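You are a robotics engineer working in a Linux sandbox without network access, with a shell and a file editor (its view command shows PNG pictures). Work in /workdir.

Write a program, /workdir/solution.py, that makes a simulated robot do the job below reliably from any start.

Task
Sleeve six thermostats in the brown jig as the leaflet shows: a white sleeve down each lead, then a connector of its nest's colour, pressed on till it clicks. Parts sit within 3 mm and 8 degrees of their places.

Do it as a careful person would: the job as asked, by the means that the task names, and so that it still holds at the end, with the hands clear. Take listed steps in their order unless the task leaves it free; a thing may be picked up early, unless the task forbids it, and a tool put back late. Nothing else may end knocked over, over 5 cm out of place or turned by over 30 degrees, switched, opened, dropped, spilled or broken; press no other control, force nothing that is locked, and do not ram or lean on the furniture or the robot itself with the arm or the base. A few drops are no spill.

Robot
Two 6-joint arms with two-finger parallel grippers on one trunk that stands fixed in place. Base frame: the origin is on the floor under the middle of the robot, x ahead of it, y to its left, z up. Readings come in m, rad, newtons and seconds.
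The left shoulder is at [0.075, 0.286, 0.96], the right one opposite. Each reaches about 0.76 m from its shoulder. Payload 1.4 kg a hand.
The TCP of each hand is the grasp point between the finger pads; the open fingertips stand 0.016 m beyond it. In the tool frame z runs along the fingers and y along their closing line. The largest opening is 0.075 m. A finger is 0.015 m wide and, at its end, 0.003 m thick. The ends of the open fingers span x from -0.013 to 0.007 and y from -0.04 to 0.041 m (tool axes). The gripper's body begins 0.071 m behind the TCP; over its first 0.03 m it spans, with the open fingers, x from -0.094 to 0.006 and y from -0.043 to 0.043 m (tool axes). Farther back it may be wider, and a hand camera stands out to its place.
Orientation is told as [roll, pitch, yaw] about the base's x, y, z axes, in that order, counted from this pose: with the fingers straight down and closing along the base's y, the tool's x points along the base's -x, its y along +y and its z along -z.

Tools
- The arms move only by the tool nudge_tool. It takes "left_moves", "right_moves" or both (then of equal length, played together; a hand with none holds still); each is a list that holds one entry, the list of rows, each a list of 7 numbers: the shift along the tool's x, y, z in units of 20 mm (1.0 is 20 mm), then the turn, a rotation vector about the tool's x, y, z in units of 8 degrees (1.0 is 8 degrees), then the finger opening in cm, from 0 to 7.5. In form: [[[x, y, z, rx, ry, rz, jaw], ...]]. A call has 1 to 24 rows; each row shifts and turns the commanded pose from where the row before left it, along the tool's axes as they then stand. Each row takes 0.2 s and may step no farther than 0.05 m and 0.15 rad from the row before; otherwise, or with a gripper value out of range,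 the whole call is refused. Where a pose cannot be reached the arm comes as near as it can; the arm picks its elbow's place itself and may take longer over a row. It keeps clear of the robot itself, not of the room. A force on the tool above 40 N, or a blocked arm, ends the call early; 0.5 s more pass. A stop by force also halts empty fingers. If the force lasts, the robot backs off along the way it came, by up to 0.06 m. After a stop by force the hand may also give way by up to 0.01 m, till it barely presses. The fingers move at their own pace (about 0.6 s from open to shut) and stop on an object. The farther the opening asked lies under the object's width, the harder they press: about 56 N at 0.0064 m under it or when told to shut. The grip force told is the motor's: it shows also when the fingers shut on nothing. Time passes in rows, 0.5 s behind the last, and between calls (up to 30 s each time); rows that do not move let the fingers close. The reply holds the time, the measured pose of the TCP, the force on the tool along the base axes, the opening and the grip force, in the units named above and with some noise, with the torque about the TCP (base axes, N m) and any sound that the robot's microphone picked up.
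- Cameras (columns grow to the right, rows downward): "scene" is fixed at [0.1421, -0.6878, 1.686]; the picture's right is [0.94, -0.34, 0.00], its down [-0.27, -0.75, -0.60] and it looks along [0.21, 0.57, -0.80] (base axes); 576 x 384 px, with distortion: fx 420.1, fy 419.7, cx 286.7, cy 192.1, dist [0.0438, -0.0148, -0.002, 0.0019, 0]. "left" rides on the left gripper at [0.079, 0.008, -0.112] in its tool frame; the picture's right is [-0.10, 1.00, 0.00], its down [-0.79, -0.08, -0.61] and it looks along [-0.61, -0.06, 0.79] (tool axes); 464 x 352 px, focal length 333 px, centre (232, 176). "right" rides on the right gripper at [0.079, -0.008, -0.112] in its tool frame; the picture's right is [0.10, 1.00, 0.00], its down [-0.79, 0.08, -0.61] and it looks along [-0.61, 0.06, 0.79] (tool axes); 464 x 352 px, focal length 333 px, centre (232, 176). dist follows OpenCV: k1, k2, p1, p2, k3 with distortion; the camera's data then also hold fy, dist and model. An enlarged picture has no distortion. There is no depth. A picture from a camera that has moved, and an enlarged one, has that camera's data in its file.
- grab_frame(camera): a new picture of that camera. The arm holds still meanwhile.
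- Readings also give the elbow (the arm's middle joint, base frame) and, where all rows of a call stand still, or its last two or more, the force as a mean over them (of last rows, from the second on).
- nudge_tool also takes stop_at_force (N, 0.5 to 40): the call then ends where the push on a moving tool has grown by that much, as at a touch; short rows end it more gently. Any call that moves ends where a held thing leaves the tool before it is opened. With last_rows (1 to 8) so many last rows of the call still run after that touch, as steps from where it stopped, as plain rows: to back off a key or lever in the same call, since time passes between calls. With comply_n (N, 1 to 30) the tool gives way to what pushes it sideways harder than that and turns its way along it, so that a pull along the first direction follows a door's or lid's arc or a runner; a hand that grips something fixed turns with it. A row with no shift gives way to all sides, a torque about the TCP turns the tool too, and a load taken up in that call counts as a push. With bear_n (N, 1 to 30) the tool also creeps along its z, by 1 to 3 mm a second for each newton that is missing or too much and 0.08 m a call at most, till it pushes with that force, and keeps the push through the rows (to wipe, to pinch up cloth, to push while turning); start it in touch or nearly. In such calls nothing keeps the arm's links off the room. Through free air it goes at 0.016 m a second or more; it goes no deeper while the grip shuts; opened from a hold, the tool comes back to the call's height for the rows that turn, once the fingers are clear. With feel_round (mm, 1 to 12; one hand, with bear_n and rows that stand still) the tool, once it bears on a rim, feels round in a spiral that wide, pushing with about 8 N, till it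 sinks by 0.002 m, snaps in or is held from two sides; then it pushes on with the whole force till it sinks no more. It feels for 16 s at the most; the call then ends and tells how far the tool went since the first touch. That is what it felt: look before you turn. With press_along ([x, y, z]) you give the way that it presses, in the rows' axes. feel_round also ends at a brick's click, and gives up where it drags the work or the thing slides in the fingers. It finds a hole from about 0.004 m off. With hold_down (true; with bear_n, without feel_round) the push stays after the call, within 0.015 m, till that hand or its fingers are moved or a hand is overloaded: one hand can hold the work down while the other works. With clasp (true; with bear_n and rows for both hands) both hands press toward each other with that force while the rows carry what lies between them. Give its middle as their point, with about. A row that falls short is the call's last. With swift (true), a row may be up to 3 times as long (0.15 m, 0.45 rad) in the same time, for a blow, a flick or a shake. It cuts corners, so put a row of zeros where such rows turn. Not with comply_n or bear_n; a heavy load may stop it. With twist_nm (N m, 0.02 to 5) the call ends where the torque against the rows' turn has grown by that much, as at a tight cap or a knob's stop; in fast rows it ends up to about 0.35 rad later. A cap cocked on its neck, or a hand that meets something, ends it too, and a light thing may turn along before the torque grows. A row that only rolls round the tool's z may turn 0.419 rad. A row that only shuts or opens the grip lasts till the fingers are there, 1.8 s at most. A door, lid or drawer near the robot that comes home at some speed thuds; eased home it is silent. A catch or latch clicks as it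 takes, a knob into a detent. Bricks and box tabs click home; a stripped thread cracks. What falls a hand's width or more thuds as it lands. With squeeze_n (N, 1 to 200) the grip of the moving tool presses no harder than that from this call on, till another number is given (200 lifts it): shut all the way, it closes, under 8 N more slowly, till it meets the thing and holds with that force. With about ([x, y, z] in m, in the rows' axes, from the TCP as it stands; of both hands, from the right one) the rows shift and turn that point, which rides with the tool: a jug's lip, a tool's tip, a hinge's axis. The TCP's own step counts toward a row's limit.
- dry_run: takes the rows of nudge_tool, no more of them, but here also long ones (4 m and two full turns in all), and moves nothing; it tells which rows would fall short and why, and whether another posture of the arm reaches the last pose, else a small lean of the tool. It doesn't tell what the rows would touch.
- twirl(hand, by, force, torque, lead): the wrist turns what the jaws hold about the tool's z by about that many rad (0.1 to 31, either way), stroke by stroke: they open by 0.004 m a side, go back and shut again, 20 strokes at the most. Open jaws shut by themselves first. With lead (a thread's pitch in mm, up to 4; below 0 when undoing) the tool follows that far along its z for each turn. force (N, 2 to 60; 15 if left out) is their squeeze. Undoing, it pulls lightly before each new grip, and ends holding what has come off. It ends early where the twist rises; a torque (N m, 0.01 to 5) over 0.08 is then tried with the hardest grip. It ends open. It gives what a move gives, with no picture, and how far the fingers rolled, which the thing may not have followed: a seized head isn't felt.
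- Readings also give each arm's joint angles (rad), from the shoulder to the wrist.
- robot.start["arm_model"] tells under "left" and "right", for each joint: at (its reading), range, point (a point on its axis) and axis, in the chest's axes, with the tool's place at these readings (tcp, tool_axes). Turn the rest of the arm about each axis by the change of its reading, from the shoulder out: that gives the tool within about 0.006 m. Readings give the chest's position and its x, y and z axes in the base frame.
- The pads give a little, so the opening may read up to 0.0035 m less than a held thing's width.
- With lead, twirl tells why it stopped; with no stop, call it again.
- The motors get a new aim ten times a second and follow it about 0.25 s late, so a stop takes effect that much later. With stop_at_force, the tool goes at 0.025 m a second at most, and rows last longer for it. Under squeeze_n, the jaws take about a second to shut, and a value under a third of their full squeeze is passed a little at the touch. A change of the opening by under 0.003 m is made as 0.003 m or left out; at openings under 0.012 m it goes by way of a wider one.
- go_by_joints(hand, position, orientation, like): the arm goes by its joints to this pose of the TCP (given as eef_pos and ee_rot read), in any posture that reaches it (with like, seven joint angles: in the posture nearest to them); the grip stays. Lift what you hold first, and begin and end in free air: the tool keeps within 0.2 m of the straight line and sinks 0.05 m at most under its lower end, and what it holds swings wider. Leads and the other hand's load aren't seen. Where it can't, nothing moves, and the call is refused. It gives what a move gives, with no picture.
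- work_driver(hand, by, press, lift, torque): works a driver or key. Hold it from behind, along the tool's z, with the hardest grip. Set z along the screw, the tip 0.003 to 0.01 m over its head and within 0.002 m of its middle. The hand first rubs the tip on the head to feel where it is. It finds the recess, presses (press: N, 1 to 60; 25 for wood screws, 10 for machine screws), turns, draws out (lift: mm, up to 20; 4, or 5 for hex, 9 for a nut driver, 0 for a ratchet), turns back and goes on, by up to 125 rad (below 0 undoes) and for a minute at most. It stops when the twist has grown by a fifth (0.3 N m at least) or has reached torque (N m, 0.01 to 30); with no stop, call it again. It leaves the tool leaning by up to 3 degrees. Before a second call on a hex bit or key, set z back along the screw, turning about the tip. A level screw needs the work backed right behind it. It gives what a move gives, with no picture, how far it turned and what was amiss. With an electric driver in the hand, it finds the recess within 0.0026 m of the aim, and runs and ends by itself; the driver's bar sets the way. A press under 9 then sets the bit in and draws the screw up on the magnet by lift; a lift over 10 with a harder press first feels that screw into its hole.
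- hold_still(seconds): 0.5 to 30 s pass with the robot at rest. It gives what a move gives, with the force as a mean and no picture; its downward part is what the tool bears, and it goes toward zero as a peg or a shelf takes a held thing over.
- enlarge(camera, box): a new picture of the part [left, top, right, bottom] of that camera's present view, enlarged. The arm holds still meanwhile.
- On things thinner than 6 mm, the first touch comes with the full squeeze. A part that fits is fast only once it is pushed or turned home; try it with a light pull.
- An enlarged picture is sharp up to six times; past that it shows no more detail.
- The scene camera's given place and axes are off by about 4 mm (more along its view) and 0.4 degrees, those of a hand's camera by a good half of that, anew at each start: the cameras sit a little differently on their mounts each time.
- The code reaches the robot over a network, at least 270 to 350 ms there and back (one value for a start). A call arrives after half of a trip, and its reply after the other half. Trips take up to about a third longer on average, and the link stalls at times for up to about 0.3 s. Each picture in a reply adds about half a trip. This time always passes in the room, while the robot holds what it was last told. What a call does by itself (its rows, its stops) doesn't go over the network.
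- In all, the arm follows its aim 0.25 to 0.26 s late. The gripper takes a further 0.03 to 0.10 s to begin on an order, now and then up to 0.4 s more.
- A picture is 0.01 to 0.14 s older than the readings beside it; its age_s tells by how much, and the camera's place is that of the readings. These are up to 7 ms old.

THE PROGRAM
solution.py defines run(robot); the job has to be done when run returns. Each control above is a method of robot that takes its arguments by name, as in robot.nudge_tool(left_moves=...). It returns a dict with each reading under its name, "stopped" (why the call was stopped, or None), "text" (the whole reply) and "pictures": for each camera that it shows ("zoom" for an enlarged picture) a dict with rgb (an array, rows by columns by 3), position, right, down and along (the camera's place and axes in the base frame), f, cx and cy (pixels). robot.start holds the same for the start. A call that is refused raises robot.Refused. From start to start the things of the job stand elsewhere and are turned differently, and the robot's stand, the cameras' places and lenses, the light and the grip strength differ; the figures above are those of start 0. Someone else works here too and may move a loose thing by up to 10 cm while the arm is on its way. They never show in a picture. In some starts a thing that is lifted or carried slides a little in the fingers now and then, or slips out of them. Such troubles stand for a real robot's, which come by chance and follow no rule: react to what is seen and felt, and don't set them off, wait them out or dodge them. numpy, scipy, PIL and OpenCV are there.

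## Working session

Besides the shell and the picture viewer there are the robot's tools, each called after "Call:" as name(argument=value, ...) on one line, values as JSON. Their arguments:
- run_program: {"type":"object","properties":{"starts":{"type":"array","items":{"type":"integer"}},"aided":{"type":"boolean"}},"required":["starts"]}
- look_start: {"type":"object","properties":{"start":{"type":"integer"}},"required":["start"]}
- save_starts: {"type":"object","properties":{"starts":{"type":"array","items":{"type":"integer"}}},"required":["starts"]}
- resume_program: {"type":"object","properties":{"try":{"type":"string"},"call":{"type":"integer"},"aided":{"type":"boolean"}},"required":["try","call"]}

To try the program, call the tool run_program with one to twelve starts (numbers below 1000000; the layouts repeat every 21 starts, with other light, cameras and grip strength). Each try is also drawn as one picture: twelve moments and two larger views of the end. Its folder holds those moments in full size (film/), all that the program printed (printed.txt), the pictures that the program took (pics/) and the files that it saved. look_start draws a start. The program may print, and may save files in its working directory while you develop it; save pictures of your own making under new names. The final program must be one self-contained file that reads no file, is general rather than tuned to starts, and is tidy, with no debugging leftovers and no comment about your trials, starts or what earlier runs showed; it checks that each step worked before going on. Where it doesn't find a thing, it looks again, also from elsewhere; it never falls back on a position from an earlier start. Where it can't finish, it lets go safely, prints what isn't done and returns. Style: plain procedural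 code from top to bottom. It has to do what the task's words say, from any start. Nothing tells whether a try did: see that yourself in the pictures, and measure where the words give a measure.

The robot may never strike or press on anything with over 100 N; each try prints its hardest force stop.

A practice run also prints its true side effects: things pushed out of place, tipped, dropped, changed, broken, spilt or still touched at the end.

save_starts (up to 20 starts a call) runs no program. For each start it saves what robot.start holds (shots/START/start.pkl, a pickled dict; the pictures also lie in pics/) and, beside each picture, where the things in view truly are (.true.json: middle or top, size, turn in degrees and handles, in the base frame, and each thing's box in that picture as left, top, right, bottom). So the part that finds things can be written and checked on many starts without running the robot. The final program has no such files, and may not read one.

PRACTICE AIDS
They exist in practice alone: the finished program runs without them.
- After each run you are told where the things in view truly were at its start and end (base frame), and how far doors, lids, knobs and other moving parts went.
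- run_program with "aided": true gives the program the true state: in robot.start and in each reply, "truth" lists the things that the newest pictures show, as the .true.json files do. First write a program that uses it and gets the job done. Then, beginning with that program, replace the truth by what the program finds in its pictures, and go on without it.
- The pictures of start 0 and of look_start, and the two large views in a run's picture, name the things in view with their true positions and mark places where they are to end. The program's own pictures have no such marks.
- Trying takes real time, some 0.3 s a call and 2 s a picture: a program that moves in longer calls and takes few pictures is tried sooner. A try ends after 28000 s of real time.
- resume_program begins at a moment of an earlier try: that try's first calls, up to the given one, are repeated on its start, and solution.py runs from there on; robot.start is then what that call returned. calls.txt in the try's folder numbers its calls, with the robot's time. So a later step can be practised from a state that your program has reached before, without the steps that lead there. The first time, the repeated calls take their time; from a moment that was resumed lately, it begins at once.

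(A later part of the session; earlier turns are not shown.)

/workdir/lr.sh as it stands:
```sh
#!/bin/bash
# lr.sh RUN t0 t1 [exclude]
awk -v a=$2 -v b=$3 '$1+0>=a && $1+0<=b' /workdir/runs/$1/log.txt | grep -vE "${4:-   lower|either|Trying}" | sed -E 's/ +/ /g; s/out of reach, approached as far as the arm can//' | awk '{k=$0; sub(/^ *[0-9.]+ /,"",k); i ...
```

```bash
cd /workdir && W=170 N=14 ./lr.sh 037_start17 1030 1050; echo; W=170 N=14 ./lr.sh 037_start17 1604 1640 "either"; ev(){ grep -E "TROUBLE|DROPPED|SEARCH|STRAY|LOST|ASIDE|AMISS|STOPPED|examined rod|gone|CHECK|Not done" runs/$1/log.txt | sed -E 's/ +/ /g; s/array//; s/\.[0-9]+//g' | cut -c1-105; }; ev 037_start7 | tail -22
```

```text
1043.5 streaks 177 0
1043.5 STRAY [ 311.47 -599.06 745. 328.45 -487.5 765. ] None
1049.7 streaks 180 0
1049.7 STRAY [ 325.52 -493.12 765. 347.44 -522.29 745. ] None

1604.7 streaks 290 4
1604.7 rod sleeve [ 300.43 -524.95 762.45 301.82 -521.52 769.3 ] [ 91.31 58.22 0.45 0.22 6. 4.6 132.27]
1604.7 rod sleeve [ 290.31 -556.87 762.84 310.97 -492.84 762.92] [ 0.62 -1.28 0.45 0.22 6. 4.6 2.1 ]
1604.7 rod sleeve [ 300.43 -524.98 762.45 301.82 -521.54 769.3 ] [ 91.32 58.21 0.45 0.22 6. 4.6 132.27]
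1604.7 rod sleeve [ 290.31 -556.91 762.79 310.95 -492.86 762.95] [ 0.7 -1.29 0.45 0.22 6. 4.6 2.2 ]
1604.7 rod sleeve [ 300.39 -525.07 762.45 301.84 -521.45 769.28] [ 91.04 58.14 0.45 0.21 6. 4.6 131.93]
1604.7 rod sleeve [ 290.34 -556.82 762.78 310.91 -492.95 762.99] [ 0.68 -1.1 0.45 0.21 6. 4.6 1.98]
1604.7 rod sleeve [ 300.41 -525.02 762.45 301.86 -521.41 769.27] [ 91.03 58.15 0.45 0.21 6. 4.6 131.94]
1604.7 rod sleeve [ 290.36 -556.76 762.8 310.93 -492.91 762.96] [ 0.53 -1.08 0.45 0.21 6. 4.6 1.81]
1604.7 rod sleeve [ 316.9 -493.89 780.97 332.9 -496.87 836.34] [41.89 8.29 38.91 0.22 6.2 4.6 59.43]
1604.7 rod sleeve [ 323.83 -497.78 812.5 328.53 -493.37 814.24] [ 52.37 59.32 38.91 0.22 6.2 4.6 105.63]
1604.7 rod sleeve [ 316.89 -493.89 781. 332.91 -496.87 836.36] [41.88 8.29 38.91 0.22 6.2 4.6 59.43]
1604.7 rod sleeve [ 323.84 -497.79 812.53 328.52 -493.37 814.26] [ 52.37 59.34 38.91 0.22 6.2 4.6 105.64]
1604.7 rod sleeve [ 316.88 -493.91 781.06 332.87 -496.86 836.27] [41.59 8.44 38.91 0.21 6.2 4.6 59.24]
1827 STRAY [ 351 -459 745. 419 -464 745. ] ('sleeve', ([ 351., -458., 742., 416., -462., 742.]))
1827 SEARCH connector
1853 examined rod sleeve [ 351 -459 742 417 -463 742 ]
1900 TROUBLE in fit: the lead does not show
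2027 CHECKPOINT connector
2035 gone connector blue [ 182 -571 764 ]
2130 AMISS connector 2 [None, None, None]
2130 SEARCH connector
2403 DROPPED ON PURPOSE connector [ 311 -279 870]
2403 TROUBLE: dropped
2403 LOST connector [ 311 -279 870]
2644 TROUBLE: the fingers did not close on the connector
2694 ASIDE connector [ 284 -143 747 ]
2890 TROUBLE: the fingers did not close on the connector
2925 TROUBLE: the connector is not between the fingers
2974 TROUBLE: the fingers did not close on the connector
3033 TROUBLE: the fingers did not close on the connector
3085 TROUBLE: the fingers did not close on the connector
3124 TROUBLE: the connector is not between the fingers
3124 SEARCH connector
3257 SEARCH connector
Not done: nest 4: connector missing; nest 6: thermostat missing; nest 6: sleeve missing; nest 6: connecto
```

```bash
cd /workdir && ls && wc -l src/* && cat build.py && cat src/90_job.py
```

```text
a1.py
a2.py
a3.py
a4.py
a5.py
a6.py
b1.py
b2.py
base.py
build.py
c1.py
c2.py
c3.py
c4.py
c5.py
c6.py
c7.py
c8.py
cam.py
core.py
dv.py
e1.py
e2.py
e3.py
e4.py
e5.py
e6.py
e7.py
e8.py
ed.py
feat.npy
gh.py
gh2.py
kin.py
layouts.pkl
lg.sh
lib0.py
lr.sh
mk.sh
mk_layouts.py
mock.py
mock_extra.py
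mocklog
mont.py
ms.py
p1.py
p2.py
p3.py
pics
runs
sh.py
shots
solution.py
src
src_bak1
src_bak2
src_bak3
src_bak4
start0
t1.py
t10.py
t11.py
t12.py
t13.py
t2.py
t20.py
t21.py
t22.pkl
t22.py
t23.py
t24.pkl
t24.py
t25.py
t3.py
t4.py
t5.py
t6.py
t7.py
t8.py
t9.py
tr.py
tt.sh
x0.py
x1.py
x5.py
x6.py
    38 src/00_head.py
    57 src/10_geom.py
    70 src/20_kin.py
   121 src/25_room.py
   236 src/30_move.py
   178 src/40_see.py
   169 src/50_bench.py
   237 src/60_parts.py
   308 src/62_survey.py
   206 src/63_strays.py
   396 src/65_plan.py
   198 src/70_handle.py
   334 src/75_fit.py
    96 src/80_start.py
   228 src/90_job.py
  2872 total
import sys,glob,re
final='final' in sys.argv
extra=[a for a in sys.argv[1:] if a.endswith('.py')]
files=sorted(glob.glob('/workdir/src/*.py'))
txt=''.join(open(f).read() for f in files)
if final: txt=''.join(l for l in txt.splitlines(True) if not l.rstrip().endswith('#dbg'))
open('/workdir/core.py','w').write(txt)
for e in extra: txt+='\n\n'+open(e).read()
if 'core' not in sys.argv: open('/workdir/solution.py','w').write(txt)
compile(txt,'solution.py','exec')


# ---------------------------------------------------------------- the job

MOST_TRIES = 7


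def open_nests(kind, colour=None):
    """The nests that are ready for a part of this kind, and for a connector, of this colour."""
    return [nest for nest in range(6) if len(in_nest(nest)) == KINDS.index(kind)
            and (kind != "connector" or colour in (None, world["colours"][nest]))]


def nests_for(part):
    """The nests that will need a part like this one; all if it is one too many."""
    return [nest for nest in range(6) if not in_nest(nest, part["kind"])
            and (part["kind"] != "connector" or world["colours"][nest] == part["colour"])] or list(range(6))


def candidates(kind):
    return [part for part in loose(kind) if open_nests(kind, part.get("colour")) and part.get("fails", 0) < MOST_TRIES]


def lacking(kind):
    """Whether too few parts of this kind, or connectors of some colour, are known that may yet be fitted."""
    wanted = [world["colours"][nest] * (kind == "connector") for nest in range(6) if not in_nest(nest, kind)]
    known = [part["colour"] if kind == "connector" else "" for part in loose(kind) if part.get("fails", 0) < MOST_TRIES]
    return any(wanted.count(colour) > known.count(colour) for colour in wanted)


def inspect(part, arm=None):
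    """Look closely at a part with the hand that is given, or with the one that gets there best."""
    if part.get("fails", 0) > 2:
        part.pop("hole", None)
    how = examine_holder if "hole" in part else examine if shows_colour(part) else examine_rod
    how(arm or best_eye(middle_of(part), [part]), part)


def plan_and_take(part, plan):
    """Take a part as plan(sides) chooses, after a fresh look with the hand that does it. Returns the move, or None."""
    fresh = not part.get("examined")
    if fresh:
        inspect(part)
    move = plan(SIDES)
    if move and not (fresh and move["arm"]["side"] == part["examined"]):
        inspect(part, move["arm"])
        move = plan([move["arm"]["side"]])
    if move:
        log("TAKE", part["kind"], part.get("colour"), move["arm"]["side"], "cost", move["cost"], "pitch", pitch_of(move["pose"][1]) / DEG, "grip", local(part["frame"], move["pose"][0]) / MM, move["opening"] / MM) #dbg
        grasp(part, move)
        lift(move["arm"], part)
    return move


def put_away(part):
    """Put a held part on a free place from which it is easy to fit, or else back where it came from."""
    arm = arms[part["held"]]
    move = choose_move(part, bench_goals(part, nests_for(part)), 0.02)
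    log("ASIDE", part["kind"], move and move["frame"][0] * 1000) #dbg
    set_down(arm, part, move["frame"] if move else part["origin"])
    if move:
        part.update(moves=part.get("moves", 0) + 1, tried=[])


def move_aside(part):
    """Move a part to a better place. Tells whether there was a way to."""
    if plan_and_take(part, lambda sides: choose_move(part, bench_goals(part, nests_for(part)), 0.02, False, sides)):
        put_away(part)
        return True
    return False


def by_the_jig(part):
    return box_gap(middle_of(part), *world["supports"][0])


def in_the_way(part):
    """Whether a connector has to be moved before the thermostats stand in the jig."""
    if support_under(middle_of(part)) == JIG_TOP:
        return True
    if by_the_jig(part) > 0.14 or part.get("moves"):
        return False
    if not part.get("examined"):
        inspect(part)
    move = when_jig_is_full(choose_move, part, *fitting_goals(part, nests_for(part))[:2])
    return move is None or move["cost"] > 2.5


def clear_the_jig():
    """Move the connectors that lie on the jig or close by it. Returns what it costs to fill each nest before the rest are gone."""
    costs = np.zeros(6)
    for part in sorted(loose("connector"), key=by_the_jig):
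        if any(part is other for other in world["parts"]) and not part.get("harmless"):
            part["hitches"] = part.get("hitches", 0) + 1
            if part["hitches"] <= MOST_TRIES:
                part["harmless"] = not in_the_way(part)
                if part["harmless"] or move_aside(part):
                    continue
                part["hitches"] -= 1
            distances = norm(flat(np.array([nest_frame(nest)[0] for nest in range(6)]) - middle_of(part)))
            on_jig = support_under(middle_of(part)) == JIG_TOP
            costs += np.where(on_jig & (distances < 30 * MM), np.inf, 6 * ramp(-distances, -0.15, -0.05))
    return costs


def fit_next(kind):
    """Fit one more part of a kind, or bring one nearer to that. Tells whether there was one to work on."""
    costs = clear_the_jig() if kind == "thermostat" else np.zeros(6)
    if not candidates(kind) or np.isinf(costs[open_nests(kind)]).all():
        return False
    part = min(candidates(kind), key=lambda one: by_the_jig(one) + 0.3 * one.get("fails", 0) - one.get("moves", 0) * (kind == "thermostat"))
    part["fails"] = part.get("fails", 0) + 1
    nests = open_nests(kind, part.get("colour"))
    limit = np.inf if "hole" in part else 5 + 2 * part.get("moves", 0) + part["fails"] + costs[nests].min()

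    def plan(sides):
        move = plan_fitting(part, nests, costs, sides=sides) if part["kind"] == kind else None
        return move if move and move["cost"] < limit else None

    if plan_and_take(part, plan):
        fit(part, nests, costs)
    elif part["kind"] == kind and "hole" not in part and move_aside(part):
        part["fails"] -= 0.5
    return True


def empty_the_hands():
    """After a mishap, put down what is held. What has slipped out right over its nest may have dropped into place."""
    for part in [part for part in world["parts"] if part.get("held")]:
        arm = arms[part["held"]]
        foot = carried(tool_pose(arm), part["grip"])[0]
        below = [nest for nest in open_nests(part["kind"], part.get("colour")) if norm(flat(lead_tip(nest) - foot)) < 8 * MM]
        if "nest" in part:
            leave_fitted(part, part["nest"])
        elif arm["load"] is not None:
            put_away(part)
        elif below:
            log("LOST over its nest", part["kind"], foot * 1000) #dbg
            leave_fitted(part, below[0])
        else:
            log("LOST", part["kind"], foot * 1000) #dbg
            forget(part)
            let_go(arm, part, (flat(foot) + TABLE * UP, np.eye(3)))


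def search(kind):
    """Look for missing parts, first with the scene camera and then all over the bench with the hands' cameras, beginning
    where the last one got lost. Tells whether they were found."""
    log("SEARCH", kind) #dbg
    last = ([world["jig"][0]] + [middle_of(part) for part in world["forgotten"] if part["kind"] == kind])[-1]
    places = placed(world["jig"], grid((-0.24, -0.12, 0, 0.12, 0.27), (-0.4, -0.2, 0, 0.2, 0.38), TABLE - JIG_TOP)).reshape(-1, 3)
    checked = []

    def look_over(views):
        if kind in PALE:
            follow_streaks(views, kind, checked)

    attempt(look_over, survey())
    for place in sorted([flat(last) + TABLE * UP, *places], key=lambda one: norm(one - last)):
        if lacking(kind) and room_gap((place + 0.03 * UP)[None], world["parts"])[0] > 0:
            attempt(lambda: look_over([go_and_look(best_eye(place), place, elevation=55 * DEG)]))
    return not lacking(kind)


def attempt(function, *arguments):
    """Tells whether a step went through."""
    try:
        function(*arguments)
        return True
    except Trouble as trouble:
        log("TROUBLE:", trouble) #dbg
        print("A step failed:", trouble)
        return False


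def next_step(progress):
    """Do what is most pressing: clear up after a mishap, check what was just fitted, look for what is missing, or fit more.

    progress counts for each kind how often it was sought in vain.
    """
    empty_the_hands()
    while world["doubted"]:
        nest = world["doubted"].pop()
        if in_nest(nest):
            verify(nest)
    slack = [part for nest in range(6) for part in in_nest(nest, "connector") if not part["good"] and part["fails"] < MOST_TRIES]
    missing = [kind for kind in KINDS if lacking(kind) and progress[kind] < 1]
    kinds = [kind for kind in KINDS if open_nests(kind) and progress[kind] < 3]
    if kinds and kinds[0] != progress.get("stage"): progress["stage"] = kinds[0]; checkpoint(kinds[0]) #dbg
    if slack:
        press_again(slack[0])
    elif missing or kinds:
        if missing or not fit_next(kinds[0]):
            kind = (missing or kinds)[0]
            progress[kind] += 1
            progress[kind] -= 0.8 * search(kind)
    elif not progress["checked"]:
        progress["checked"], world["doubted"] = True, set(range(6))
    else:
        progress["over"] = True


def do_job():
    progress = dict(dict.fromkeys(KINDS, 0), checked=False, over=False)
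    for _ in range(200):
        if not progress["over"]:
            attempt(next_step, progress)


def stand_back():
    empty_the_hands()
    for arm in arms.values():
        park(arm)


def report():
    lacking = ["nest %d: %s %s" % (nest + 1, kind, "not rightly fitted" if in_nest(nest, kind) else "missing")
               for nest in range(6) for kind in KINDS if not any(part["good"] for part in in_nest(nest, kind))]
    print("Not done: " + "; ".join(lacking) if lacking else "All six thermostats are sleeved and have their connectors.")


def run(robot):
    wake_up(robot)
    steps = [(calibrate_hand, arm) for arm in arms.values()] + [(find_bench,), (survey,)] + [(true_up, arm) for arm in arms.values()]
    if all(any(attempt(*one) for _ in range(3)) for one in steps):
        do_job()
    any(attempt(stand_back) for _ in range(4))
    report()
```

```bash
cd /workdir && cat src/65_plan.py
```

```text
# ---------------------------------------------------------------- choosing poses

# Where a hand's camera sits in the tool's frame, and how far from the tool's z its picture begins.
CAMERA_PLACE, PICTURE_RIM = np.array([0.079, 0, -0.112]), 10 * DEG
WATCHING_JAW = 0.05
# How much wider than a part the fingers may open for it, with the cost of that, by whether the part stands.
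SLACKS = {True: ((20 * MM, 0), (14 * MM, 1)), False: ((11 * MM, 0), (5 * MM, 0.7))}


def combinations(*choices):
    return [values.ravel() for values in np.meshgrid(*choices, indexing="ij")]


def pitch_of(axes):
    return np.arctan2(-axes[..., 2, 0], -axes[..., 2, 2])


def strain(arm, p, axes):
    """What it costs to work near the joints' stops; infinite out of reach."""
    room = joint_room(arm, p, axes)
    return np.where(room > 0.06, 3 * np.maximum(0.35 - room, 0), np.inf)


def blocked(eyes, spots, balls):
    """For each camera place (rows) and spot (columns), whether one of some balls comes between them."""
    spots = np.reshape(spots, (-1, 1, 3))
    ways, offsets = np.reshape(eyes, (-1, 1, 1, 3)) - spots, balls[:, :3] - spots
    nearest = np.clip(dot(offsets, ways) / dot(ways, ways), 0, 1)[..., None] * ways
    return (norm(offsets - nearest) - balls[:, 3]).min(-1) < 0.5 * MM


def hidden(eyes, spots, spare):
    """The same for the things on the bench."""
    spots = np.reshape(spots, (-1, 1, 3))
    ways = np.reshape(eyes, (-1, 1, 1, 3)) - spots
    return room_gap(spots + np.linspace(0, 1, 50)[4:, None] ** 2 * ways, spare).min(-1) < 1.5 * MM


def balls_of(arm, pose, opening):
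    middles, radii = arm_balls(arm, pose[0][None], pose[1][None])
    fingers = finger_balls(opening)
    return np.vstack([np.c_[middles[0], radii], np.c_[placed(pose, fingers[:, :3]), fingers[:, 3]]])


def viewpoints(arm, target, elevations, distances, sideways=(0,)):
    """Tool poses that have the target in the free half of the camera's picture, with the ways they look."""
    yaw, elevation, distance, aside = combinations(np.arange(0, 360, 15) * DEG, np.array(elevations) * DEG, distances, sideways)
    axes = tool_axes(yaw, 66 * DEG - elevation)
    sight = dot(axes @ arm["mount"][1], unit(np.array([0, -0.25, 1]) + np.outer(aside, (1, 0, 0)))[:, None])
    p = target - distance[:, None] * sight - axes @ arm["mount"][0]
    first = posture(arm, *tool_pose(arm))[0]
    cost = strain(arm, p, axes) + 0.25 * norm(posture(arm, p, axes)[0] - first) + abs(aside)
    return p, axes, sight, distance, cost


def likeness(sights, others):
    """How nearly each line of sight repeats one of some others: 0 from 35 degrees apart on, 1 if it is the same."""
    return sum(ramp(sights @ other, np.cos(35 * DEG), 1) for other in others)


def view_for(arm, target, spare=(), unlike=(), margin=0.015, elevation=70 * DEG):
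    """A pose above all things from which the camera sees a place well, with its cost; None if there is none."""
    p, axes, sight, distance, cost = viewpoints(arm, target, (30, 40, 50, 60, 70), (0.24, 0.28, 0.33, 0.39, 0.46, 0.55), (0, 0.3, -0.3))
    cost = cost + 6 * distance + 4 * abs(np.sin(elevation) + sight[:, 2]) + 3.6 * likeness(sight, unlike)
    cost[lowest_point(arm, p, axes) < CRUISE - 0.025 + margin] = np.inf
    some = np.argsort(cost)[:min(200, np.isfinite(cost).sum())]
    if len(some):
        some = some[np.minimum(*clearance(arm, p[some], axes[some], 0.075, alone=True)) > margin]
    if not len(some):
        return None
    spots = target + np.array([(0, 0, 0), (9, 9, 0), (9, -9, 0), (-9, 9, 0), (-9, -9, 0)]) * MM
    ends = [end for part in spare if part and part["kind"] == "connector" for end in placed(part["frame"], np.outer((0, 0, 24), MM * UP))]
    spots, eyes = np.vstack([spots] + ends), target - distance[some, None] * sight[some]
    total = cost[some] + 0.6 * hidden(eyes, spots, spare).sum(1) + 0.6 * in_line(eyes, target, spare)
    best = some[total.argmin()]
    return total.min(), (p[best], axes[best])


def watch_poses(arm, part, nest, pose, unlike=()):
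    """Poses, each with its cost, from which the other hand sees this one fit a part from this pose on; the best first."""
    kind = part["kind"]
    watcher, target = other_arm(arm), work_spots(kind, nest).mean(0)
    drop, elevation, elevations = dict(thermostat=(0.015, 42, (30, 40, 50, 60)), sleeve=(0.09, 28, (5, 12, 20, 30, 40, 50)),
                                       connector=(0.05, 14, (5, 12, 20, 30, 40)))[kind]
    p, axes, sight, distance, cost = viewpoints(watcher, target, elevations, (0.2, 0.25, 0.3, 0.36, 0.43, 0.51, 0.6), (0, 0.35, -0.35))
    cost = cost + 3 * distance + 4 * abs(sight[:, 2] + np.sin(elevation * DEG)) + 3 * likeness(sight, unlike)
    some = np.flatnonzero(np.isfinite(cost))
    cost[some] += watching_cost(target - distance[some, None] * sight[some], arm, part, nest, pose)
    order = np.argsort(cost)[:np.isfinite(cost).sum()]
    for first in range(0, len(order), 100):
        some = order[first:first + 100]
        gaps = [arms_gap(watcher, p[some], axes[some], WATCHING_JAW, arm, (pose[0] + rise * UP, pose[1])) - 0.012
                for rise in (-drop, 0, 0.06)]
        gaps += clearance(watcher, p[some], axes[some], WATCHING_JAW, alone=True)
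        for i in some[np.min(gaps, 0) > 0.015]:
            yield cost[i], (p[i], axes[i])


def in_line(eyes, tip, spare):
    """For each camera place, whether another upright part stands so nearly in line with a lead that it could be taken for it."""
    offsets = np.array([flat(part["frame"][0] - tip) for part in world["parts"]
                        if stands(part) and not part.get("held") and not any(part is other for other in spare)]).reshape(-1, 3)
    return (abs(unit(np.cross(UP, tip - np.reshape(eyes, (-1, 3)))) @ offsets[norm(offsets) < 0.12].T) < 10 * MM).any(1)


def work_spots(kind, nest):
    """What a camera has to see while a part is fitted."""
    if kind == "thermostat":
        return placed(nest_frame(nest), block((-10, 10), (-5, 5), (20,)))
    return lead_tip(nest) + np.outer((10, -5, -25), MM * UP)


def before_the_paper(eyes, nest):
    """For each camera place, how much of a sleeve that comes down over a nest has the white leaflet behind it (0 to 1)."""
    spots = lead_tip(nest) + np.array([0, 12, 28])[:, None, None] * MM * UP
    beyond = spots + unit(spots - np.reshape(eyes, (-1, 1, 1, 3))) * np.arange(0.02, 0.7, 0.02)[:, None]
    return ((box_gap(beyond, *world["screens"][-1]) < 5 * MM) & (beyond[..., 2] > TABLE - 0.02)).any(2).mean(1)


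def own_sight_cost(arm, part, nest, pose):
    """How ill the holding hand's own camera sees the lead."""
    if part["kind"] == "thermostat":
        return 0
    eye, spots, spare = camera_pose(arm, pose)[0], work_spots(part["kind"], nest), [part] + in_nest(nest)
    return (4 * hidden(eye, spots, spare).any() + 3 * in_line(eye, spots[0], spare)[0]
            + 3 * (part["kind"] == "sleeve") * before_the_paper(eye, nest)[0])


def watching_cost(eyes, arm, part, nest, pose):
    """How ill cameras at these places tell what the holding hand's own camera cannot; infinite if they do not see the work."""
    kind, eyes = part["kind"], np.reshape(eyes, (-1, 3))
    spots, spare = work_spots(kind, nest), [part] + in_nest(nest)
    own, hand = camera_pose(arm, pose)[0], balls_of(arm, pose, WIDTHS[kind])
    apart = abs(np.cross(unit(flat(spots[0] - eyes)), unit(flat(spots[0] - own)))[:, 2])
    blind, cost = (hidden(eyes, spots, spare) | blocked(eyes, spots, hand)).any(1) | (apart < 0.45), 5 * (1 - apart)
    if kind != "thermostat":
        blind |= in_line(eyes, spots[0], spare)
    if kind == "sleeve":
        cost += 3 * before_the_paper(eyes, nest)
    if kind == "connector":
        rim = lead_tip(nest) + 14 * MM * UP + np.outer((-1, 1), CONNECTOR_RADIUS * unit(flat(pose[1][:, 2])))
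        blind |= blocked(eyes + 25 * MM * UP, rim, hand).any(1)
    return np.where(blind, np.inf, cost)


def stands(part):
    return part["frame"][1][2, 2] > 0.7


def shows_colour(part):
    """Whether a part is known by its colour; the others are known by a pale streak."""
    return part["kind"] == "connector" or part["kind"] == "thermostat" and stands(part)


def support_under(points):
    """Height of what things at these places lie on."""
    height = TABLE
    for frame, low, high in world["supports"]:
        inside = local(frame, points)[..., :2]
        height = np.where(np.all((inside > low[:2]) & (inside < high[:2]), -1), frame[0][2], height)
    return height


def tip_depth(axes, opening):
    """How far the lowest corner of the fingertips is under the TCP."""
    ends = axes[..., 2, :] @ (np.array([(-6, 0, 16), (7, 0, 16)]) * MM).T
    return abs(axes[..., 2, 1]) * (opening / 2 + 3 * MM) - ends.min(-1)


def grasps(part, exact):
    """Tool poses in which the fingers lie round a part, what speaks against each, and how wide the part is for them.

    exact asks for those in which the part can be fitted; the others only do to move it about.
    """
    foot, axis, kind = part["frame"][0], part["frame"][1][:, 2], part["kind"]
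    if stands(part):
        heights = dict(thermostat=(32, 45, 60, 75, 86), sleeve=(38, 46, 54), connector=(17,))[kind]
        height, yaw, pitch = combinations(np.array(heights) * MM, np.arange(0, 360, 10) * DEG, np.arange(-20, 86, 7.5) * DEG)
        axes = turn(np.cross(UP, axis)) @ tool_axes(yaw, pitch)
        p, width = foot + height[:, None] * axis, np.full(len(height), WIDTHS[kind])
        cost = 25 * (height - height.min()) + 1.5 * abs(pitch - 22 * DEG)
    else:
        any_how, across = kind == "connector" and not exact, unit(np.cross(UP, axis))
        places = dict(thermostat=(35, 55, 72), sleeve=(33, 27, 21), connector=(15.5, 12) + (6, 19) * any_how)[kind]
        # Fingers that come down off centre roll a connector away from a wall.
        place, way, pitch, lean, aside = combinations(np.array(places) * MM, (0, np.pi), np.arange(-45, 61, 7.5) * DEG,
                                                      np.array((0, 12, -12) + (24, -24) * (not exact)) * DEG,
                                                      np.array((0,) + (2, -2, 4.5, -4.5) * any_how) * MM)
        cost = 100 * abs(place - place[0]) * (kind != "thermostat") + abs(pitch + 15 * DEG) + 20 * lean ** 2 + 700 * abs(aside)
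        spot, width = foot + np.outer(place, axis) + np.outer(aside, across), np.full(len(cost), WIDTHS[kind])
        axes = turn(lean[:, None] * unit(flat(axis))) @ tool_axes(heading(axis) + way, pitch)
        if any_how:
            aside, way, pitch = combinations(np.arange(-4, 5, 2) * MM, (np.pi / 2, -np.pi / 2), np.arange(-30, 41, 10) * DEG)
            spot = np.vstack([spot, foot + CONNECTOR_LENGTH / 2 * axis + np.outer(aside, across)])
            axes = np.vstack([axes, tool_axes(heading(axis) + way, pitch)])
            cost, width = np.r_[cost, 2.5 + 200 * abs(aside) + abs(pitch)], np.r_[width, np.full(len(aside), CONNECTOR_LENGTH)]
        p = spot - 13 * MM * axes[..., 2]
        floor = support_under(spot) + 0.5 * MM + tip_depth(axes, width + 5 * MM)
        higher = np.maximum(floor - p[:, 2], -2 * MM / abs(axes[:, 2, 2]))
        # Leaning fingers rise along themselves, so that the part stays midway between them.
        upward = unit(UP - axes[:, 2, 1:2] * axes[:, :, 1])
        p = p + upward * (higher / upward[:, 2])[:, None]
        cost = cost + 400 * np.maximum(higher - 1.5 * MM, 0)
    cost = cost + sum(2.5 * ramp(np.sum(axes * tried, (1, 2)), 2.7, 3) for tried in part.get("tried", []))
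    if exact:
        eye = p + axes @ CAMERA_PLACE - foot
        elevation = np.arcsin(unit(eye) @ axis)
        # The camera has to see a thermostat's case, and the lead under a sleeve or a connector.
        lowest = -eye - 21 * MM * (kind != "thermostat") * axis
        to_rim = np.arctan2(-dot(lowest, axes[..., 0]), dot(lowest, axes[..., 2])) - PICTURE_RIM
        if kind == "thermostat":
            cost = cost + 1.5 * ramp(-elevation, -34 * DEG, -24 * DEG)
            cost[(to_rim < 5 * DEG) | (elevation < 24 * DEG) | (not stands(part))] = np.inf
        else:
            cost = cost + 1.5 * ramp(-to_rim, -4 * DEG, 0)
            cost[(to_rim < 0.5 * DEG) | (elevation > 58 * DEG) | (dot(foot - p, axes[..., 0]) < 0)] = np.inf
    return p, axes, cost, width


def crowding(arm, p, axes, opening, spare, lifts):
    """What it costs to have the hand near things in this pose and above it; infinite if it is too near."""
    lifts = np.array(lifts) * MM
    near, far = clearance(arm, p + lifts[:, None] * UP, np.array([axes] * len(lifts)), opening, spare, alone=True)
    if near.min() < 1.2 * MM or far.min() < 4 * MM:
        return np.inf
    return 0.25 * max(5 - near[1:].min() / MM, 0) + 0.12 * max(15 - far.min() / MM, 0)


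def goal_strain(arm, grips, goals, rise):
    """What it costs to bring a part down to each goal (columns) with each grip (rows)."""
    p, axes = tool_for(goals, (grips[0][:, None], grips[1][:, None]))
    return goals[2] + strain(arm, p, axes) + strain(arm, p + rise * UP, axes)


def free_grasps(arm, part, p, axes, cost, width):
    """The numbers of the cheapest grasps that have room for the hand, a few hundred at most."""
    order, free = np.argsort(cost)[:np.isfinite(cost).sum()], []
    for first in range(0, len(order), 200):
        for size in np.unique(width) if len(free) < 150 else []:
            some = order[first:first + 200][width[order[first:first + 200]] == size]
            if len(some):
                near, far = clearance(arm, p[some] + 2 * MM * UP, axes[some], size + SLACKS[stands(part)][-1][0], [part], True)
                free += list(some[(near > 1.2 * MM) & (far > 4 * MM)])
    return np.array(free, int)


def choose_move(part, goals, rise, exact=True, sides=SIDES, judge=None):
    """The best way to bring a part to one of the goals (origins, axes, costs), coming down to it by rise.

    judge(arm, pose, number) may add a cost for coming in to a goal in a pose. Returns the arm, the pose and the opening
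    with which it takes the part, how it then has it, and the goal; or None.
    """
    held, options = part.get("held"), []
    if held:
        grips, width = (part["grip"][0][None], part["grip"][1][None]), [arms[held]["width"]]
    else:
        p, axes, cost, width = grasps(part, exact)
        grips = grip_of((p, axes), part)
    for side in [held] if held else sides:
        start, some = np.zeros(1), np.zeros(1, int)
        if not held:
            start = cost + strain(arms[side], p, axes) + strain(arms[side], p + 0.025 * UP, axes)
            if len(goals[2]) < 10:
                start[np.isinf(goal_strain(arms[side], grips, goals, rise).min(1))] = np.inf
            some = free_grasps(arms[side], part, p, axes, start, width)
        if len(some):
            total = start[some, None] + goal_strain(arms[side], (grips[0][some], grips[1][some]), goals, rise)
            options += [(total[i, j], side, some[i], j) for i, j in np.argwhere(np.isfinite(total))]
    best, takes, misses, checks = (np.inf, None), {}, {}, 0
    for total, side, i, j in sorted(options):
        if total >= best[0] or checks > (250 if best[0] < total + 3 else 1200):
            break
        if misses.get((side, i), 0) > (400 if held else 15):
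            continue
        arm, grip = dict(arms[side], load=None), (grips[0][i], grips[1][i])
        if (side, i) not in takes:
            checks += 1
            takes[side, i] = (0, 0) if held else min(
                (crowding(arm, p[i], axes[i], width[i] + slack, [part], (2, 6, 25, 55, 90)) + extra, width[i] + slack)
                for slack, extra in SLACKS[stands(part)])
        total += takes[side, i][0]
        if total < best[0]:
            checks += 1
            there = tool_for((goals[0][j], goals[1][j]), grip)
            total += crowding(arm, *there, max(width[i] + 0.009, 0.016), [part], (2, 6, 30, 60, 90))
            over = (there[0] + (rise - 2 * MM) * UP, there[1])
            total += judge(arms[side], over, j) if judge and total < best[0] else 0
            misses[side, i] = misses.get((side, i), 0) + 1
            if total < best[0]:
                best = (total, dict(arm=arms[side], grip=grip, opening=takes[side, i][1], width=width[i], cost=total, goal=j,
                                    frame=(goals[0][j], goals[1][j]), over=over, pose=None if held else (p[i], axes[i])))
    return best[1]


def nest_frame(nest):
    """Where a thermostat is to sit: its screw toward the end of the jig that the leaflet shows it facing."""
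    return placed(world["jig"], (0, NEST_Y[nest], NEST_FLOOR - JIG_TOP)), world["jig"][1] @ yawed(-90 * DEG)


def lead_tip(nest):
    return nest_frame(nest)[0] + LEAD_TOP * UP


def fitted_frame(kind, nest):
    foot, axes = nest_frame(nest)
    return foot + dict(thermostat=0, sleeve=SLEEVE_FOOT, connector=LEAD_TOP - CONNECTOR_DEPTH)[kind] * UP, axes


def fitting_goals(part, nests, costs=None):
    """The frames in which a part may be let go at these nests, as choose_move takes them; how high it has to come in over
    them; and the nest of each."""
    kind = part["kind"]
    nest, yaw = combinations(nests, [0] if kind == "thermostat" else np.arange(0, 360, 7.5) * DEG)
    feet = np.array([fitted_frame(kind, i)[0] for i in nest])
    if kind == "sleeve":
        feet[:, 2] += 3 * MM if "hole" in part else 50 * MM
    rise = 15 * MM + (0 if kind == "thermostat" else lead_tip(0)[2] - feet[0, 2])
    return (feet, nest_frame(0)[1] @ yawed(yaw), np.zeros(len(nest)) if costs is None else costs[nest]), rise, nest


def plan_fitting(part, nests, costs, failures=(), sides=SIDES):
    """The best way to bring a part to one of these nests so that it can be fitted and watched; None if there is none.

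    failures holds the moves that did not work before.
    """
    goals, rise, nest_of = fitting_goals(part, nests, costs)
    judged = []

    def like(arm, pose, nest, move, angle):
        return move["arm"] is arm and move["nest"] == nest and norm(turn_of(pose[1] @ move["over"][1].T)) < angle

    def judge(arm, pose, number):
        nest = nest_of[number]
        known = [move["cost"] for move in judged if like(arm, pose, nest, move, 16 * DEG)]
        if not known:
            known = [next(watch_poses(arm, part, nest, pose), [10])[0] if len(judged) < 40 else 10]
            judged.append(dict(arm=arm, nest=nest, over=pose, cost=known[0]))
        again = sum((move["nest"] == nest) + like(arm, pose, nest, move, 25 * DEG) for move in failures)
        return max(known[0] - 3, 0) + own_sight_cost(arm, part, nest, pose) + again

    move = choose_move(part, goals, rise, True, sides, judge)
    return move and dict(move, nest=nest_of[move["goal"]])


def when_jig_is_full(function, *arguments):
    """What a function gives if all thermostats stand in the jig with their sleeves and connectors."""
    parts = world["parts"]
    world["parts"] = loose("connector") + [dict(kind=kind, frame=fitted_frame(kind, nest), nest=nest)
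                                           for nest in range(6) for kind in ("thermostat", "sleeve")]
    try:
        return function(*arguments)
    finally:
        world["parts"] = parts


def onward_cost(part, frames, nests):
    """For level frames on the bench, about what it would cost to fit the part from there."""
    example = dict(part, frame=(frames[0][0], frames[1][0]), tried=[])
    p, axes, cost, _ = grasps(example, True)
    some = np.flatnonzero(cost < (np.inf if stands(example) else 1.2))[::11 if stands(example) else 1]
    grips, cost = grip_of((p[some], axes[some]), example), cost[some]
    p, axes = tool_for(frames, (grips[0][:, None], grips[1][:, None]))
    goals, rise, _ = fitting_goals(part, nests)
    best, each = np.full(len(frames[0]), 12.0), np.arange(len(frames[0]))
    for arm in arms.values():
        total = (cost + goal_strain(arm, grips, goals, rise).min(1))[:, None] + strain(arm, p, axes)
        i = total.argmin(0)
        far = clearance(dict(arm, load=None), p[i, each], axes[i, each], 0.02, [part], True)[1]
        best = np.minimum(best, total[i, each] + 6 * ramp(-far, -0.03, 0))
    return best


def bench_goals(part, nests):
    """Free places to which a part may be moved, with what it would cost to fit it from there."""
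    kind = part["kind"]
    xs = np.r_[np.arange(-0.22, -0.06, 0.035), 0.07, 0.105]
    spots = placed(world["jig"], grid(xs, np.arange(-0.16, 0.3, 0.045), TABLE - JIG_TOP)).reshape(-1, 3)
    others = np.array([middle_of(other) for other in world["parts"] if other is not part and not other.get("held")] + [UP])
    room = np.minimum(norm(flat(spots[:, None] - others)).min(1) - 15 * MM,
                      np.min([box_gap(spots + height * UP, *box) for box in world["boxes"] for height in (0.01, 0.06)], 0))
    needed = 50 * MM if kind == "sleeve" else 30 * MM
    spots, room = spots[room > needed], room[room > needed]
    if not len(spots):
        raise Trouble("there is no free place on the bench")
    i, yaw = combinations(np.arange(len(spots)), np.arange(0, 360, 30) * DEG)
    feet, axes = spots[i], yawed(yaw)
    if kind == "connector" or kind == "sleeve" and not stands(dict(frame=part["origin"] if part.get("held") else part["frame"])):
        axes = axes @ LYING
        feet = feet + (WIDTHS[kind] / 2 + 3 * MM) * UP - axes @ MIDDLES[kind]
    if kind == "connector":
        onward = when_jig_is_full(onward_cost, part, (feet, axes), nests)
    else:
        onward = onward_cost(part, (feet, axes), nests)
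    return feet, axes, 1.5 * onward + 30 * np.maximum(0.06 - room[i], 0) + norm(spots[i] - middle_of(part))
```

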